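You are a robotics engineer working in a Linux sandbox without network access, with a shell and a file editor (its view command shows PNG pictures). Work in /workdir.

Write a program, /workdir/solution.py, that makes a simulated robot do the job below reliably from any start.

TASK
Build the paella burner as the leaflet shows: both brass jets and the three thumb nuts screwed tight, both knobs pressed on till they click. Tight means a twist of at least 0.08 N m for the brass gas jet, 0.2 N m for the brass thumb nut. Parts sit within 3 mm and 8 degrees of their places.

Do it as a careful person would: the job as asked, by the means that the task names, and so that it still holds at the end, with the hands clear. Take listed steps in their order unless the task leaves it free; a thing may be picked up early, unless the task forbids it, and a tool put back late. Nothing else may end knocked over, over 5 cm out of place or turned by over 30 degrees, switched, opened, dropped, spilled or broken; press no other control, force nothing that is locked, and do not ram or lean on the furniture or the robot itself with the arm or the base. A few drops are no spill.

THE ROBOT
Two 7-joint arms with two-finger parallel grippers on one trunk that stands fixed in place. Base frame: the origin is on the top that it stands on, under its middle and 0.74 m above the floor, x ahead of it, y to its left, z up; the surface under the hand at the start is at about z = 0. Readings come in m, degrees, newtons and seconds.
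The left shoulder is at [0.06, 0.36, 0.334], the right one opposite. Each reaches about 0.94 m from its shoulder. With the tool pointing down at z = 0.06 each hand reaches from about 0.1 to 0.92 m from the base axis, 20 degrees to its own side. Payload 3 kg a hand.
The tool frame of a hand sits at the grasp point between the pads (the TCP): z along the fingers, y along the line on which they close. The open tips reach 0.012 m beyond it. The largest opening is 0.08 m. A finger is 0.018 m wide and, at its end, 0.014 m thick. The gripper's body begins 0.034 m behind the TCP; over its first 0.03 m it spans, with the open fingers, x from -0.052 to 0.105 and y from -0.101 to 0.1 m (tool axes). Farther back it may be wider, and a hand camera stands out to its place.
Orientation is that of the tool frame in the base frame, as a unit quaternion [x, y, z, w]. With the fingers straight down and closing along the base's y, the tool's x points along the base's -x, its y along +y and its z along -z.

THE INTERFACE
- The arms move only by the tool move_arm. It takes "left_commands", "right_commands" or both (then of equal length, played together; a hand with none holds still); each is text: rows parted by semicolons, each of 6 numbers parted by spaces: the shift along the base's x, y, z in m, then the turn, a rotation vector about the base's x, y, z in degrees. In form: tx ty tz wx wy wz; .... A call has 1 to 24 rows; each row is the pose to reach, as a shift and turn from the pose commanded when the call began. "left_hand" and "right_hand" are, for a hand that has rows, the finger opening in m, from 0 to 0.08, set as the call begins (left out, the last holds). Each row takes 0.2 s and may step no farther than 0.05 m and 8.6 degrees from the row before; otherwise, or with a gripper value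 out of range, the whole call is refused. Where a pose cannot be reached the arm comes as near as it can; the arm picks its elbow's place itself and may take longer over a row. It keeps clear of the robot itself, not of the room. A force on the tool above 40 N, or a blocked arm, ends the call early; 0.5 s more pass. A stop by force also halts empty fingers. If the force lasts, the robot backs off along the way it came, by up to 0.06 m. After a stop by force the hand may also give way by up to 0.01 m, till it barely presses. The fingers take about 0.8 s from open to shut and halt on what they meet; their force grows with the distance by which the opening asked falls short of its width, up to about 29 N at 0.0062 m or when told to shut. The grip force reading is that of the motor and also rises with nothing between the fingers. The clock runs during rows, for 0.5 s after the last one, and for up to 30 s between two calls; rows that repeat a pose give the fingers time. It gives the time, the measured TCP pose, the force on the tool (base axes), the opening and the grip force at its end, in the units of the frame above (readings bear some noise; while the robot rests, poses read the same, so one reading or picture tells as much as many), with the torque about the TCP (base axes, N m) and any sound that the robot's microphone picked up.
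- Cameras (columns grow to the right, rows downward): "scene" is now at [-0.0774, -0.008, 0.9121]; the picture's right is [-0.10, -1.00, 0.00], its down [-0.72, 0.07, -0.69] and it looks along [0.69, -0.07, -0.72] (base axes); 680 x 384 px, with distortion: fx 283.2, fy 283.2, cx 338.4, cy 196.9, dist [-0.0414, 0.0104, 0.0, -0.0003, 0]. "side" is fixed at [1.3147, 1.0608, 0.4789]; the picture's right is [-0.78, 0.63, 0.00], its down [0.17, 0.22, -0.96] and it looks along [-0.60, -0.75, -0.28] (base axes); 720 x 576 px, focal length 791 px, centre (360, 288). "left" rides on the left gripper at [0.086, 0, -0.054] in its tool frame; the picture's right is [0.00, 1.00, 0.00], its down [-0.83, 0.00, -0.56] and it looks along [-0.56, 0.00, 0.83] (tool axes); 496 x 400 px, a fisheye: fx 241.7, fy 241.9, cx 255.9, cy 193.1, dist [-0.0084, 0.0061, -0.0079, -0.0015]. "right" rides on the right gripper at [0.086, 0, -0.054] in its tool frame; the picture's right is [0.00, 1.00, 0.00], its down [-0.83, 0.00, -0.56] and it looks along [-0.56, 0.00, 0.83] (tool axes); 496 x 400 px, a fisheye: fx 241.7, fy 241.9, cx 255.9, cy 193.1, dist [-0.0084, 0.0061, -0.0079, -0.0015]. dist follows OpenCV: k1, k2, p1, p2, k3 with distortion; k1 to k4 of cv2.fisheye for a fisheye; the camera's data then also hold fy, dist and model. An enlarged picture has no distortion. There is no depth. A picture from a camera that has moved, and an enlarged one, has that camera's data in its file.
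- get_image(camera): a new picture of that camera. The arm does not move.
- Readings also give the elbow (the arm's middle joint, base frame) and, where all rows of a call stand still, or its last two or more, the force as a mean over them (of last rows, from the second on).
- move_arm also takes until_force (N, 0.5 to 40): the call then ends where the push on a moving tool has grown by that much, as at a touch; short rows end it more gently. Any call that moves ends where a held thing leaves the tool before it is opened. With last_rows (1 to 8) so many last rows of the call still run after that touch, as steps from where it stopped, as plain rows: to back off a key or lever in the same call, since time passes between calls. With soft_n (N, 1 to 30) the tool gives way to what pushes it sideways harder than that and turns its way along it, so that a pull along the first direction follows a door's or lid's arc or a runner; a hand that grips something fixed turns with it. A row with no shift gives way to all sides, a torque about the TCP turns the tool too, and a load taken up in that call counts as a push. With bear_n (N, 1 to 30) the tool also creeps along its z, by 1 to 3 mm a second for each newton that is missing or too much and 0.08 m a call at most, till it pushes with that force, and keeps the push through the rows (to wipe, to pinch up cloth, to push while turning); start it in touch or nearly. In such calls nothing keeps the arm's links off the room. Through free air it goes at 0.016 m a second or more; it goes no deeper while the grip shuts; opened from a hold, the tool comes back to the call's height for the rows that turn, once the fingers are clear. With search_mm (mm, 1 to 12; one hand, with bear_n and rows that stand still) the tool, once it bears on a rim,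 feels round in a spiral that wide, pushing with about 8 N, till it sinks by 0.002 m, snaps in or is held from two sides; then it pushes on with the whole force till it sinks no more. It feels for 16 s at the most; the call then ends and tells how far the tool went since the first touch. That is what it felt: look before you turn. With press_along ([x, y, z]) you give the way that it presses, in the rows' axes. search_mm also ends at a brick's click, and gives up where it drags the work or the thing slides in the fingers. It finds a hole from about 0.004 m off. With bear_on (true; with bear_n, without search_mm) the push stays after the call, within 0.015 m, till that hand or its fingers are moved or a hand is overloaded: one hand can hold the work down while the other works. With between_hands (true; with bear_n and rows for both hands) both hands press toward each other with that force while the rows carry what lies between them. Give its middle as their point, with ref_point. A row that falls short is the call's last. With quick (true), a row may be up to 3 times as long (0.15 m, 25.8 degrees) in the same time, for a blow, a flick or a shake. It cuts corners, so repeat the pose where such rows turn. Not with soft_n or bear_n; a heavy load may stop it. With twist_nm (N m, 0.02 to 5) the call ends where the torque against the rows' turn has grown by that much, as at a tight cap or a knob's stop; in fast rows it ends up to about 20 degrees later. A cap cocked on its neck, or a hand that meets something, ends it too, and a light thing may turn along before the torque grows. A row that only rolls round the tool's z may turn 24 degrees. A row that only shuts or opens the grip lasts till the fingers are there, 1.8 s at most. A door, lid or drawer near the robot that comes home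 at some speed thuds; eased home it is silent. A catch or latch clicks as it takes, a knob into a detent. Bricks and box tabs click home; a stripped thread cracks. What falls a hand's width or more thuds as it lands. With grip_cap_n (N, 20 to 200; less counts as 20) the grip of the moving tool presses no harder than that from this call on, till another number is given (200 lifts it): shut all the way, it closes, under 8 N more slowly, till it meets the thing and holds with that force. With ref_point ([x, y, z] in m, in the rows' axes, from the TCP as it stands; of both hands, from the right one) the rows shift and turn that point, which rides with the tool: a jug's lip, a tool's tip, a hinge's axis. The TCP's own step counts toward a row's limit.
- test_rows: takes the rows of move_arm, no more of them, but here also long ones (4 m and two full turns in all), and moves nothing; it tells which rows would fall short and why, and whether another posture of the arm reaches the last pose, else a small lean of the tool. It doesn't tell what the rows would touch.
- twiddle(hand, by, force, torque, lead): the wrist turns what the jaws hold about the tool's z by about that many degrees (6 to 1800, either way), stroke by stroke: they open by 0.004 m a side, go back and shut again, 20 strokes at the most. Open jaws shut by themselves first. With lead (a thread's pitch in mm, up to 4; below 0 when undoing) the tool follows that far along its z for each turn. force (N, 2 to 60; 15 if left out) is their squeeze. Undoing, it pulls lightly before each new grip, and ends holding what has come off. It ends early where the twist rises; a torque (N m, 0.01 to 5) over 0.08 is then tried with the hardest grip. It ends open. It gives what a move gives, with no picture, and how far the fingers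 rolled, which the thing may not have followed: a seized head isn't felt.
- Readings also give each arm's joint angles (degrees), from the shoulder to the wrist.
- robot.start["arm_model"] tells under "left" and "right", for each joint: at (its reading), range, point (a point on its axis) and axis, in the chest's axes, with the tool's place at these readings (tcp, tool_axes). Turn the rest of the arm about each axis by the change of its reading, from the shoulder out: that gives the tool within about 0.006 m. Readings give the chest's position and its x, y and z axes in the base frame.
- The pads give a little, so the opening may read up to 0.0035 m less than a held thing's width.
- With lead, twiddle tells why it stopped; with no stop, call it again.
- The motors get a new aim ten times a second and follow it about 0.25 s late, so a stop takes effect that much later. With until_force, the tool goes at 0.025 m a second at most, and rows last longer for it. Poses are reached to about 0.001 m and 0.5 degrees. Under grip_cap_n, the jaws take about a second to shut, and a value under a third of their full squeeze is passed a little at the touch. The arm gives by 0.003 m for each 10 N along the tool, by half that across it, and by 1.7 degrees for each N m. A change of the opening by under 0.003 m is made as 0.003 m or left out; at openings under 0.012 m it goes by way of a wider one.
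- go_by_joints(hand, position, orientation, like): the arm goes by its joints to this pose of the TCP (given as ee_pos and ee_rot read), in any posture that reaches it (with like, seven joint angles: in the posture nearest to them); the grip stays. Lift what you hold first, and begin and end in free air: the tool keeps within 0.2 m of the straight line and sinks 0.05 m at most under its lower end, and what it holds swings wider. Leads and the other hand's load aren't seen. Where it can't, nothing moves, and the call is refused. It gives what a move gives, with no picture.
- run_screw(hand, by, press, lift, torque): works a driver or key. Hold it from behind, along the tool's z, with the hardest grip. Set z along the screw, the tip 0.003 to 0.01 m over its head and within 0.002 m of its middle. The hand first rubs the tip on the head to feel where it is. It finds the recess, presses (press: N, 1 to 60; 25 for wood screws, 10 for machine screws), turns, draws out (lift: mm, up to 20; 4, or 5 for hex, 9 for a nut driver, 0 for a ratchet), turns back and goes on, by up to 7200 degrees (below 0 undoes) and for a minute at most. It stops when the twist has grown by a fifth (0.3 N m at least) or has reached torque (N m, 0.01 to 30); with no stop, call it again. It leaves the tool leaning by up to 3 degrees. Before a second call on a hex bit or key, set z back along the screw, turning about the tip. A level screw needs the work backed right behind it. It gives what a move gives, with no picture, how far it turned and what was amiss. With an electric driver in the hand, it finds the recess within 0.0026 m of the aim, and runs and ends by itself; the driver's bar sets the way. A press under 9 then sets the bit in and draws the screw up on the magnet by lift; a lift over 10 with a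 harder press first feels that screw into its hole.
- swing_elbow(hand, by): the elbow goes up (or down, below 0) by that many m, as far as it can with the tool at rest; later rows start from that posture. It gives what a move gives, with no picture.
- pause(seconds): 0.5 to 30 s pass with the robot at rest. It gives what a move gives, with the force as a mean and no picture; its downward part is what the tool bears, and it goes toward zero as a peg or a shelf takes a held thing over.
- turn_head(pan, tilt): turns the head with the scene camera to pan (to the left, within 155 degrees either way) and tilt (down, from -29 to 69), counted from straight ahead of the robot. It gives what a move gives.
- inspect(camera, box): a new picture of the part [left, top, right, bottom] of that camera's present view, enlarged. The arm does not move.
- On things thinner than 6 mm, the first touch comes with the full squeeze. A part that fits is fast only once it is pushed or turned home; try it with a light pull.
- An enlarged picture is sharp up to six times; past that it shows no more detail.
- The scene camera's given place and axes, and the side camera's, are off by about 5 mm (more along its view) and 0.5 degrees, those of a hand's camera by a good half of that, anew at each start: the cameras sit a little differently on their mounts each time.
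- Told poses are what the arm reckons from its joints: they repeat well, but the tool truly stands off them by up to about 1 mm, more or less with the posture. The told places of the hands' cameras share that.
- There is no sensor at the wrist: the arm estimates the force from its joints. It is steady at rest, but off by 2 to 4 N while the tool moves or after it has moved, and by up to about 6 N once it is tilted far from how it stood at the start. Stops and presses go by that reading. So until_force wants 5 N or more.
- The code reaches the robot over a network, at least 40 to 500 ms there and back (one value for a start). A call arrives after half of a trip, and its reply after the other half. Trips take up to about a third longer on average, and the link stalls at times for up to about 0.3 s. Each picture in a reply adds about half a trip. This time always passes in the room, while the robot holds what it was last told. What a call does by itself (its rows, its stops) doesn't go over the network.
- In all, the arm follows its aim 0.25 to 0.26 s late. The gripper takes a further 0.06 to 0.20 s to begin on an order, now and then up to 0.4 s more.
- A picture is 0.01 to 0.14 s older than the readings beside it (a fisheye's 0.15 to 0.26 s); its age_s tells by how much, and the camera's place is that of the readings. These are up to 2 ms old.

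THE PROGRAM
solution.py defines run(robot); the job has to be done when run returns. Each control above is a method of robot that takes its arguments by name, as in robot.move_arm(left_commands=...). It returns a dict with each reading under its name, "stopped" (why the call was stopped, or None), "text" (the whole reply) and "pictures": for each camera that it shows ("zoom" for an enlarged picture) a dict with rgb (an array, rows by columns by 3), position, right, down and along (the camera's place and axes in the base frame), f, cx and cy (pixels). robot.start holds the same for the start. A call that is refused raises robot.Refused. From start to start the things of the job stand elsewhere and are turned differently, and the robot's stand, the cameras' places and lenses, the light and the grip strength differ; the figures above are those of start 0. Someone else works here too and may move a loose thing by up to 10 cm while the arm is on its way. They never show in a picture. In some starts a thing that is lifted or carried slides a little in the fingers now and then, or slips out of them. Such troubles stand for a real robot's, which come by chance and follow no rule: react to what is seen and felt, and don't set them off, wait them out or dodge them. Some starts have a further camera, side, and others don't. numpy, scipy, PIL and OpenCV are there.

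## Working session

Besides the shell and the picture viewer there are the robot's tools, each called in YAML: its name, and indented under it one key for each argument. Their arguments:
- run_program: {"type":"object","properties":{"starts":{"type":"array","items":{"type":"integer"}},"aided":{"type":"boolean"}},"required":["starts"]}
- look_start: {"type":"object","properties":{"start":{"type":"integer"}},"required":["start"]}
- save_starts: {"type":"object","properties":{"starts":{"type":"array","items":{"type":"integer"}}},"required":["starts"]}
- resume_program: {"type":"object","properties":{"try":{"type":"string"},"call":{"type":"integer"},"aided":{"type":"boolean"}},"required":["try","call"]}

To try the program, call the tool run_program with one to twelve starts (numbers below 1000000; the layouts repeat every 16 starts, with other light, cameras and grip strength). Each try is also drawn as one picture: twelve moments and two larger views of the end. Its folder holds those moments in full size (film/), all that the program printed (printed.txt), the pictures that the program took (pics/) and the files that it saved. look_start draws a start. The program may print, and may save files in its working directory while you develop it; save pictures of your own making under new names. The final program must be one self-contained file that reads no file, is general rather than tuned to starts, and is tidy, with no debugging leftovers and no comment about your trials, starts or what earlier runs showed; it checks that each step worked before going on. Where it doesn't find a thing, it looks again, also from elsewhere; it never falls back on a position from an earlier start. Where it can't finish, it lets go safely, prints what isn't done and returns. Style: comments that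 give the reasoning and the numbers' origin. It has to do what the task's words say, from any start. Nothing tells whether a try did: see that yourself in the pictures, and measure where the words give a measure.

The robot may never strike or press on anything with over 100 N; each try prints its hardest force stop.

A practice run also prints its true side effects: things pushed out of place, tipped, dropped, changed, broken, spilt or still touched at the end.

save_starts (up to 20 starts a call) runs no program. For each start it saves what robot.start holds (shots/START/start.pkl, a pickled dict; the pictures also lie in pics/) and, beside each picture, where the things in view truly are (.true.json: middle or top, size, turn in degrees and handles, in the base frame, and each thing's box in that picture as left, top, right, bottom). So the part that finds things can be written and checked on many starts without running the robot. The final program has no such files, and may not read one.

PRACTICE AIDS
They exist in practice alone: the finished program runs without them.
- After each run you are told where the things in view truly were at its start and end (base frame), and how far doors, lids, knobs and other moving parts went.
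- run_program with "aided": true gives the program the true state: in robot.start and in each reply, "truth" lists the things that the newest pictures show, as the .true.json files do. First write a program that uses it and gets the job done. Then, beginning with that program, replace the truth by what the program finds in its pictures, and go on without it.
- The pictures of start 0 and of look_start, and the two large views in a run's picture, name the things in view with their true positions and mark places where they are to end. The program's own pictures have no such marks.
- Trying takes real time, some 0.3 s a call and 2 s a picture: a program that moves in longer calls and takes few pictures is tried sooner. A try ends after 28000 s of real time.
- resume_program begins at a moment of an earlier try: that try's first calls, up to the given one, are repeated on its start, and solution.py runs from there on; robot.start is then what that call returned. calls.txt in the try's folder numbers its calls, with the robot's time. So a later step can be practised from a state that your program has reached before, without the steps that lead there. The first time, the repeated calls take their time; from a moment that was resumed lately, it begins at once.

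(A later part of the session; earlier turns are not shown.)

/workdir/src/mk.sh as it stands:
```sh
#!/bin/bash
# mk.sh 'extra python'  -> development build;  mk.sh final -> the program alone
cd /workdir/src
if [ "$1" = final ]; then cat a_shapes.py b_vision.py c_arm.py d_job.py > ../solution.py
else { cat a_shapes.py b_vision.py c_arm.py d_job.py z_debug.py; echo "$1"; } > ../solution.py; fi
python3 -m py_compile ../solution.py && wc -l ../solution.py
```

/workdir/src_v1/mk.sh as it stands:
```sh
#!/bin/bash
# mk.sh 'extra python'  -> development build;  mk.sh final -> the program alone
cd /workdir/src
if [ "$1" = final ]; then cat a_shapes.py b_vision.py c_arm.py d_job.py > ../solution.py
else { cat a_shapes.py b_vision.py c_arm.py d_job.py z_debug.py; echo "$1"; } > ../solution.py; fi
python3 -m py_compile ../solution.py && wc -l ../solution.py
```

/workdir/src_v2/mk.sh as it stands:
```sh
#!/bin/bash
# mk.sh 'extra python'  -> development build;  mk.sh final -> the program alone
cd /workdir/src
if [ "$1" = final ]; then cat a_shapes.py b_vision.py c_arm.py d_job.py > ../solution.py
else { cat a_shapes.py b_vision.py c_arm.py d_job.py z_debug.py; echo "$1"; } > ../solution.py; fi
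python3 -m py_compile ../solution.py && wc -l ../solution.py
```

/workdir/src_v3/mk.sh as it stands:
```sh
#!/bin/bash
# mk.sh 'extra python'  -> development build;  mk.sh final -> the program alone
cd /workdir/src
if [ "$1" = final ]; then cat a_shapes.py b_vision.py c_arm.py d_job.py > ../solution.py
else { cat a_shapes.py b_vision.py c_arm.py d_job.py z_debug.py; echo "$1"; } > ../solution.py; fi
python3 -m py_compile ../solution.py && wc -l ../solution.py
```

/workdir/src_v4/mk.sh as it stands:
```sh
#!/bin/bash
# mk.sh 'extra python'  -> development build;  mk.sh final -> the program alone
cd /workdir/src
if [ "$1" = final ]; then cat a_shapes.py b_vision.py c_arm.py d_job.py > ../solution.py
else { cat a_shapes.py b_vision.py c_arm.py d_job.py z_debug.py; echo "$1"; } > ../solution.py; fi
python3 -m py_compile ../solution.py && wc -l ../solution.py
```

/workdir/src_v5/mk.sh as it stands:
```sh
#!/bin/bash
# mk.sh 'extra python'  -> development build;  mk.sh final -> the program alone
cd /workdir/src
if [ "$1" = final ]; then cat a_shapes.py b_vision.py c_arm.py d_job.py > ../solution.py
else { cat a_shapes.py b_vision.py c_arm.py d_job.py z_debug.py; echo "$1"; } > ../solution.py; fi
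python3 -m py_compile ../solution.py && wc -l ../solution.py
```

```bash
cd /workdir/src; sed -n 1,224p a_shapes.py; sed -n 300,364p a_shapes.py
```

```text
"""Builds the paella burner in the leaflet's order, guided by the two hand cameras.

Every thing has a mesh whose edges are fitted to enlarged pictures. Just before a part goes in,
it and the base are measured in the same pictures, so the errors of arm and camera cancel. It is
then lowered by touch, and looked at again once the hand has let go.

Lengths are in mm and angles in degrees; only Arm talks to the robot, in metres. A pose is a 4 x 4
matrix. A hand's frame has its origin at the TCP, z up the fingers, y along the line on which they
close and x pointing away from the camera.
"""
import functools
import itertools
from dataclasses import dataclass

import cv2
import numpy as np
from numpy.linalg import inv, norm
from scipy.spatial import ConvexHull, cKDTree
from scipy.spatial.transform import Rotation


# ---------------------------------------------------------------------------------------- poses

def turn(vector):
    return Rotation.from_rotvec(vector, degrees=True).as_matrix()


def rotvec(matrix):
    return Rotation.from_matrix(matrix[:3, :3]).as_rotvec(degrees=True)


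def frame(at=(0, 0, 0), yaw=0, lean=(0, 0, 0)):
    """The pose that is turned by yaw about the vertical, then leant by a rotation vector."""
    pose = np.eye(4)
    pose[:3, :3] = turn(lean) @ turn((0, 0, yaw))
    pose[:3, 3] = at
    return pose


def lean_of(pose):
    axis = np.cross((0, 0, 1), pose[:3, 2])
    size = norm(axis)
    return axis / size * np.degrees(np.arctan2(size, pose[2, 2])) if size > 1e-9 else np.zeros(3)


def yaw_of(pose):
    upright = turn(-lean_of(pose)) @ pose[:3, :3]
    return np.degrees(np.arctan2(upright[1, 0], upright[0, 0]))


def raised(pose, height):
    return frame((0, 0, height)) @ pose


def backed(hand, distance):
    """The pose drawn back along its own z."""
    return hand @ frame((0, 0, distance))


def apply(pose, points):
    return points @ pose[:3, :3].T + pose[:3, 3]


def polar(radius, angle, z=0):
    return np.array([radius * np.cos(np.radians(angle)), radius * np.sin(np.radians(angle)), z])


def wrap(angle):
    return (angle + 180) % 360 - 180


# --------------------------------------------------------------------------------------- meshes

def loft(loops, closed=False):
    """The solid (corners, triangles) skinned over loops of equal length; closed makes a ring."""
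    loops = np.asarray(loops, float)
    m, n = loops.shape[:2]
    i, j = np.mgrid[:m if closed else m - 1, :n].reshape(2, -1)
    a, b = i * n + j, i * n + (j + 1) % n
    c, d = (b + n) % (m * n), (a + n) % (m * n)
    corners, faces = loops.reshape(-1, 3), np.r_[np.c_[a, b, c], np.c_[a, c, d]]
    if not closed:
        k, last, hub = np.arange(n), (m - 1) * n, np.full(n, m * n)
        corners = np.r_[corners, loops[[0, -1]].mean(1)]
        faces = np.r_[faces, np.c_[hub, (k + 1) % n, k],
                      np.c_[hub + 1, last + k, last + (k + 1) % n]]
    outward = np.linalg.det(corners[faces]).sum() > 0
    return corners, faces if outward else faces[:, ::-1]


def lathe(profile, at=(0, 0, 0), sides=28, closed=False):
    """A solid of revolution from (radius, z) pairs."""
    angles = np.arange(sides) * 360 / sides
    return loft([[polar(r, a, z) + at for a in angles] for r, z in profile], closed)


def oblong(half_x, half_y, z, at=(0, 0, 0), yaw=0):
    loop = [(half_x, half_y, z), (-half_x, half_y, z), (-half_x, -half_y, z), (half_x, -half_y, z)]
    return apply(frame(at, yaw), np.array(loop))


def block(half_x, half_y, bottom, top, at=(0, 0, 0), yaw=0):
    return loft([oblong(half_x, half_y, z, at, yaw) for z in (bottom, top)])


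class Shape:
    """A triangle mesh. Its apparent width may be off by the share slack, an edge by play mm."""

    def __init__(self, solids, slack=0.001, play=0.3):
        starts = np.cumsum([0] + [len(corners) for corners, _ in solids])
        self.corners = np.concatenate([corners for corners, _ in solids])
        self.faces = np.concatenate([faces + start for (_, faces), start in zip(solids, starts)])
        self.slack, self.play = slack, play
        low, high = self.corners.min(0), self.corners.max(0)
        self.middle = (low + high) / 2
        self.radius = norm(self.corners - self.middle, axis=1).max()
        triangles = self.corners[self.faces]
        self.centres = triangles.mean(1)
        self.areas = np.cross(triangles[:, 1] - triangles[:, 0], triangles[:, 2] - triangles[:, 0])
        # The solids are closed, so sorting lists every edge twice in a row, once for each face.
        pairs = np.sort(self.faces[:, [0, 1, 1, 2, 2, 0]].reshape(-1, 2), axis=1)
        order = np.lexsort(pairs.T)
        self.edges, self.sides = pairs[order][::2], (order // 3).reshape(-1, 2)
        normals = self.areas / norm(self.areas, axis=1, keepdims=True)
        # Facets that meet at under 28 degrees stand for a smooth surface and show no line.
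        self.sharp = normals[self.sides].prod(1).sum(1) < np.cos(np.radians(28))

    def cloud(self):
        """Points about 3 mm apart along all edges, for keeping clear of the shape."""
        points = np.concatenate([np.linspace(a, b, int(norm(b - a) / 2) + 2)
                                 for a, b in self.corners[self.edges]])
        points = points[np.argsort(-points[:, 2])]
        return points[np.unique(np.round(points / 3), axis=0, return_index=True)[1]]

    def facing(self, eye):
        return ((eye - self.centres) * self.areas).sum(1)


# -------------------------------------------------------------------------------------- the kit
# The kit's sizes were measured in enlarged pictures, to about 0.2 mm. The base's frame lies on
# the table under the middle of the disc, with x toward the valve box.

STUDS = ((40, -30), (88, 30))           # radius and bearing, of the small and the large ring
POSTS = (300, 60, 180)                  # bearings, at radius 122
GUARDS = (0, 120, 240)                  # bearings, at radius 135, with pins 33 degrees each way
SPINDLES = ((174, -35), (174, 35))


def base_shape():
    rim = [polar(145.9, a) for a in np.linspace(24.5, 335.5, 80)]
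    rim = np.array(rim + [(160, -60.5, 0), (160, 60.5, 0)])
    solids = [loft([rim, rim + (0, 0, 8), 0.986 * rim + (0, 0, 10)])]
    # The valve box is 52 x 130 x 36.4, with its edges rounded by 4.
    arc = np.linspace(0, 90, 5)
    hubs = oblong(22, 60.8, 0, (173.9, 0, 0))
    levels = [(4, 0)] + [(0.1 + 3.9 * np.cos(a), 32.4 + 4 * np.sin(a)) for a in np.radians(arc)]
    solids.append(loft([[hub + polar(r, 90 * k + a, z) for k, hub in enumerate(hubs) for a in arc]
                        for r, z in levels]))
    for spot in SPINDLES:
        solids.append(lathe([(3.45, 36.4), (3.45, 46.2), (2.35, 48.4)], (*spot, 0), 20))
    for radius, bearing in STUDS:
        at = polar(radius, bearing)
        solids.append(lathe([(11.5, 10), (11.5, 16.15), (10.65, 17)], at))
        solids.append(lathe([(2.9, 17), (2.9, 24.9), (2, 26)], at, 20))
        socket = [(9.85, 10), (9.85, 46.5), (9.35, 47), (6.95, 47), (5.7, 45.8), (5.7, 33)]
        solids += [lathe(socket, polar(radius, bearing + a)) for a in (120, 240)]
    for bearing in POSTS:
        at = polar(122, bearing)
        solids.append(lathe([(10.9, 10), (10.9, 64), (9.9, 65)], at))
        solids.append(block(5.5, 5.5, 65, 76.4, at, bearing))
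        solids.append(lathe([(3, 76.4), (3, 87.4), (2, 89)], at, 20))
    for bearing in GUARDS:
        pin = [(3, 10), (3, 27.3), (1.4, 30)]
        solids += [lathe(pin, polar(135, bearing + a), 20) for a in (-33, 33)]
    return Shape(solids, slack=0.0003)


def ring_shapes(radius, ports):
    """The ring, the same without its ports, and its feet alone. x points to the spigot."""
    section = [(radius + x, 21 + z) for x, z, _ in (polar(8.9, a) for a in range(0, 360, 18))]
    tube = [lathe(section, sides=72, closed=True)]
    feet = [lathe([(10.8, 0), (11.65, 0.9), (11.65, 13)], (radius, 0, 0)),
            lathe([(15, 13), (15, 25), (14, 26)], (radius, 0, 0))]
    for bearing in (120, 240):
        feet.append(lathe([(4.8, 0), (4.8, 12)], polar(radius, bearing), 16))
        feet.append(lathe([(8.6, 12), (8.6, 16)], polar(radius, bearing), 16))
    dots = [lathe([(1.15, 29.8), (1.15, 30)], polar(radius, 360 * k / ports), 8)
            for k in range(ports)]
    return Shape(tube + feet + dots), Shape(tube + feet), Shape(feet)


def rest_shape():
    """The origin lies under the square hole, and x points to the tall block."""
    head = loft([oblong(h, h, z) for h, z in ((6.4, 0), (11.75, 0), (11.75, 11.6), (6.4, 11.6))],
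                closed=True)
    sections = ((11.75, 11.75, 11.4), (37.6, 37.6, 11.4), (40, 39.9, 35.4), (65.6, 69.6, 35.4))
    arm = loft([[(foot, -5.8, 0), (foot, 5.8, 0), (top, 5.8, z), (top, -5.8, z)]
                for foot, top, z in sections])
    return Shape([head, arm], slack=0.003)


def along_guard(angle):
    """The shift and turn along a guard's arc, which is one of radius 135."""
    return frame(polar(135, angle) - (135, 0, 0), angle)


def guard_shapes():
    """The guard, and its sleeves alone. The origin lies under its middle; x is the convex side."""
    section = np.array(((-1.55, 0, 0), (1.55, 0, 0), (1.55, 0, 70), (-1.55, 0, 70)))
    plate = loft([apply(along_guard(a), section) for a in np.linspace(-30.6, 30.6, 25)])
    tube = [(3.65, 0), (7.15, 0), (7.15, 29.2), (3.65, 29.2)]
    sleeves = [lathe(tube, along_guard(a)[:3, 3], closed=True) for a in (-33, 33)]
    return Shape([plate] + sleeves), Shape(sleeves)


# Jet, nut and knob have flutes 6 % deep: they get their mean radius, and slack for the rest.
JET_SHAPE = Shape([lathe([(7.3, 0), (7.35, 13.8), (2.95, 20), (0.9, 20), (0.9, 19)])], slack=0.02)
NUT_SHAPE = Shape([lathe([(3.33, 0.8), (4.15, 0), (8, 0), (8.5, 0.5), (8.5, 3.5), (11.6, 3.5),
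                          (12.6, 4.7), (12.6, 13.8), (11.5, 15), (4.15, 15), (3.33, 14.2)],
                         sides=36, closed=True)], slack=0.003)
KNOB_SHAPE = Shape([lathe([(3.6, 12), (3.6, 0.9), (4.5, 0), (15.9, 0), (14.9, 19), (12.7, 21)],
                          sides=36)], slack=0.008, play=0.5)
# The collar is the same either way up: its air holes lie at half height.


def ring_kind(name, stud, ports, light):
    radius, bearing = stud
    shape, rough, key = ring_shapes(radius, ports)
    # The boss over the spigot has the only upright walls, which keep the ring from drooping.
    # A light ring can be moved by its round tube too.
    grasps = both_ways((radius, 0, 26.5), 90, 30)
    for angle in range(60, 301, 30) if light else ():
        grasps += both_ways(polar(radius, angle, 26.5), angle + 90, 18.5, firm=False)
    return Kind(name, shape, 'dark', [frame((0, 0, 35), bearing)], 12, grasps,
                feet=[polar(radius, a) for a in (0, 120, 240)], rough=rough,
                twins=[frame(yaw=a) for a in range(0, 360, 3)], key=key)


def rest_kind():
    # Held by its head, with the block away from the camera, a rest hides neither hole nor post.
    # Held by the block's top it could pivot, but there the palm clears a guard that stands near.
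    grasps = ([Grasp(frame((0, 0, 14.5)), 23.5)] + both_ways((52, 0, 38.5), 0, 12, firm=False)
              + both_ways((54.6, 0, 38.5), 90, 30, firm=False))
    # On its side it is taken by the head, and upside down, where it slants, by the block.
    fallen = holds((50, 0, -2), 0, (0, 155, 0), 12)
    for side in (-1, 1):
        fallen += holds((-2.5, 14 * side, 5.8), 0, (-90 * side, 0, 0), 11.6)
        fallen += holds((0, 19 * side, 5.8), 90, (-90 * side, 0, 0), 23.5)
    seats = [frame(polar(122, a, 66), a + 180) for a in POSTS]
    return Kind('pan rest', rest_shape(), 'dark', seats, 23, grasps,
                falls=[(90, 9, 0), (-90, 9, 0), (0, -155, 0)], holds=fallen)


def guard_kind():
    shape, key = guard_shapes()
    grasps = [grasp for a in (0, -5, 5, -12, 12) for grasp in
              both_ways(along_guard(a)[:3, 3] + (0, 0, 64), a + 90, 3, firm=abs(a) < 10)]
    # Lying on either face it is taken from edge to edge, near one end and leaning toward that end,
    # so that the other hand finds room along the top edge.
    fallen = holds((0, 0, 6), 90, (180, 0, 0), 3)
    places = ((1, 12), (1, 18), (-1, 25))       # the face that is up, and the angle along the arc
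    for (face, angle), end, splay in itertools.product(places, (-1, 1), (6, 20)):
        pose = frame(along_guard(angle * end)[:3, 3] + (5 * face, 0, 35), splay * face * end)
        fallen += [Grasp(pose @ hold.pose, 70, False)
                   for hold in holds((0, 0, 0), 90, (0, 90 * face, 0), 70)]
    # It falls onto a face, onto its top edge, or aslant across the tray's rim.
    return Kind('wind guard', shape, 'steel', [frame(polar(135, a, 10), a) for a in GUARDS], 20,
                grasps, feet=[along_guard(a)[:3, 3] for a in (-33, 33)],
                twins=[along_guard(a) for a in np.arange(-20, 20.1, 0.8)], key=key,
                falls=[(0, lean, 0) for lean in (-100, 90, 180, -125, 108)], holds=fallen)


# In the leaflet's order.
KINDS = (
    Kind('jet', JET_SHAPE, 'brass', [frame(polar(r, a, 17)) for r, a in STUDS], 9,
         all_round(16, 14.5), symmetry=10, catch=3, screws=True, **rolling(7.25, -3)),
    Kind('air collar', COLLAR_SHAPE, 'steel', [frame(polar(r, a, 10)) for r, a in STUDS], 27,
         all_round(34, 33), symmetry=90, **rolling(16.5, 6)),
    ring_kind('small ring', STUDS[0], 28, light=True),
    ring_kind('large ring', STUDS[1], 61, light=False),
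    rest_kind(),
    Kind('thumb nut', NUT_SHAPE, 'brass', [frame(polar(122, a, 77.5)) for a in POSTS], 12,
         all_round(16.5, 24), symmetry=10, catch=5.5, screws=True, **rolling(12, 3, 0.5)),
    guard_kind(),
    Kind('knob', KNOB_SHAPE, 'red', [frame((*spot, 36.4)) for spot in SPINDLES], 12,
         all_round(18, 30.5), symmetry=10, catch=1.5, **rolling(15.3, 4, 3)),
)
```

```bash
cd /workdir/src; ./mk.sh final; cd ..; awk 'length>100' solution.py; python3 -m pyflakes solution.py 2>&1 | head; grep -n -i "open(\|pickle\|truth\|start [0-9]\|trial\|earlier run\|debug\|TODO" solution.py; cp -r src src_v6
```

```text
1687 ../solution.py
python3.13: No module named pyflakes
```

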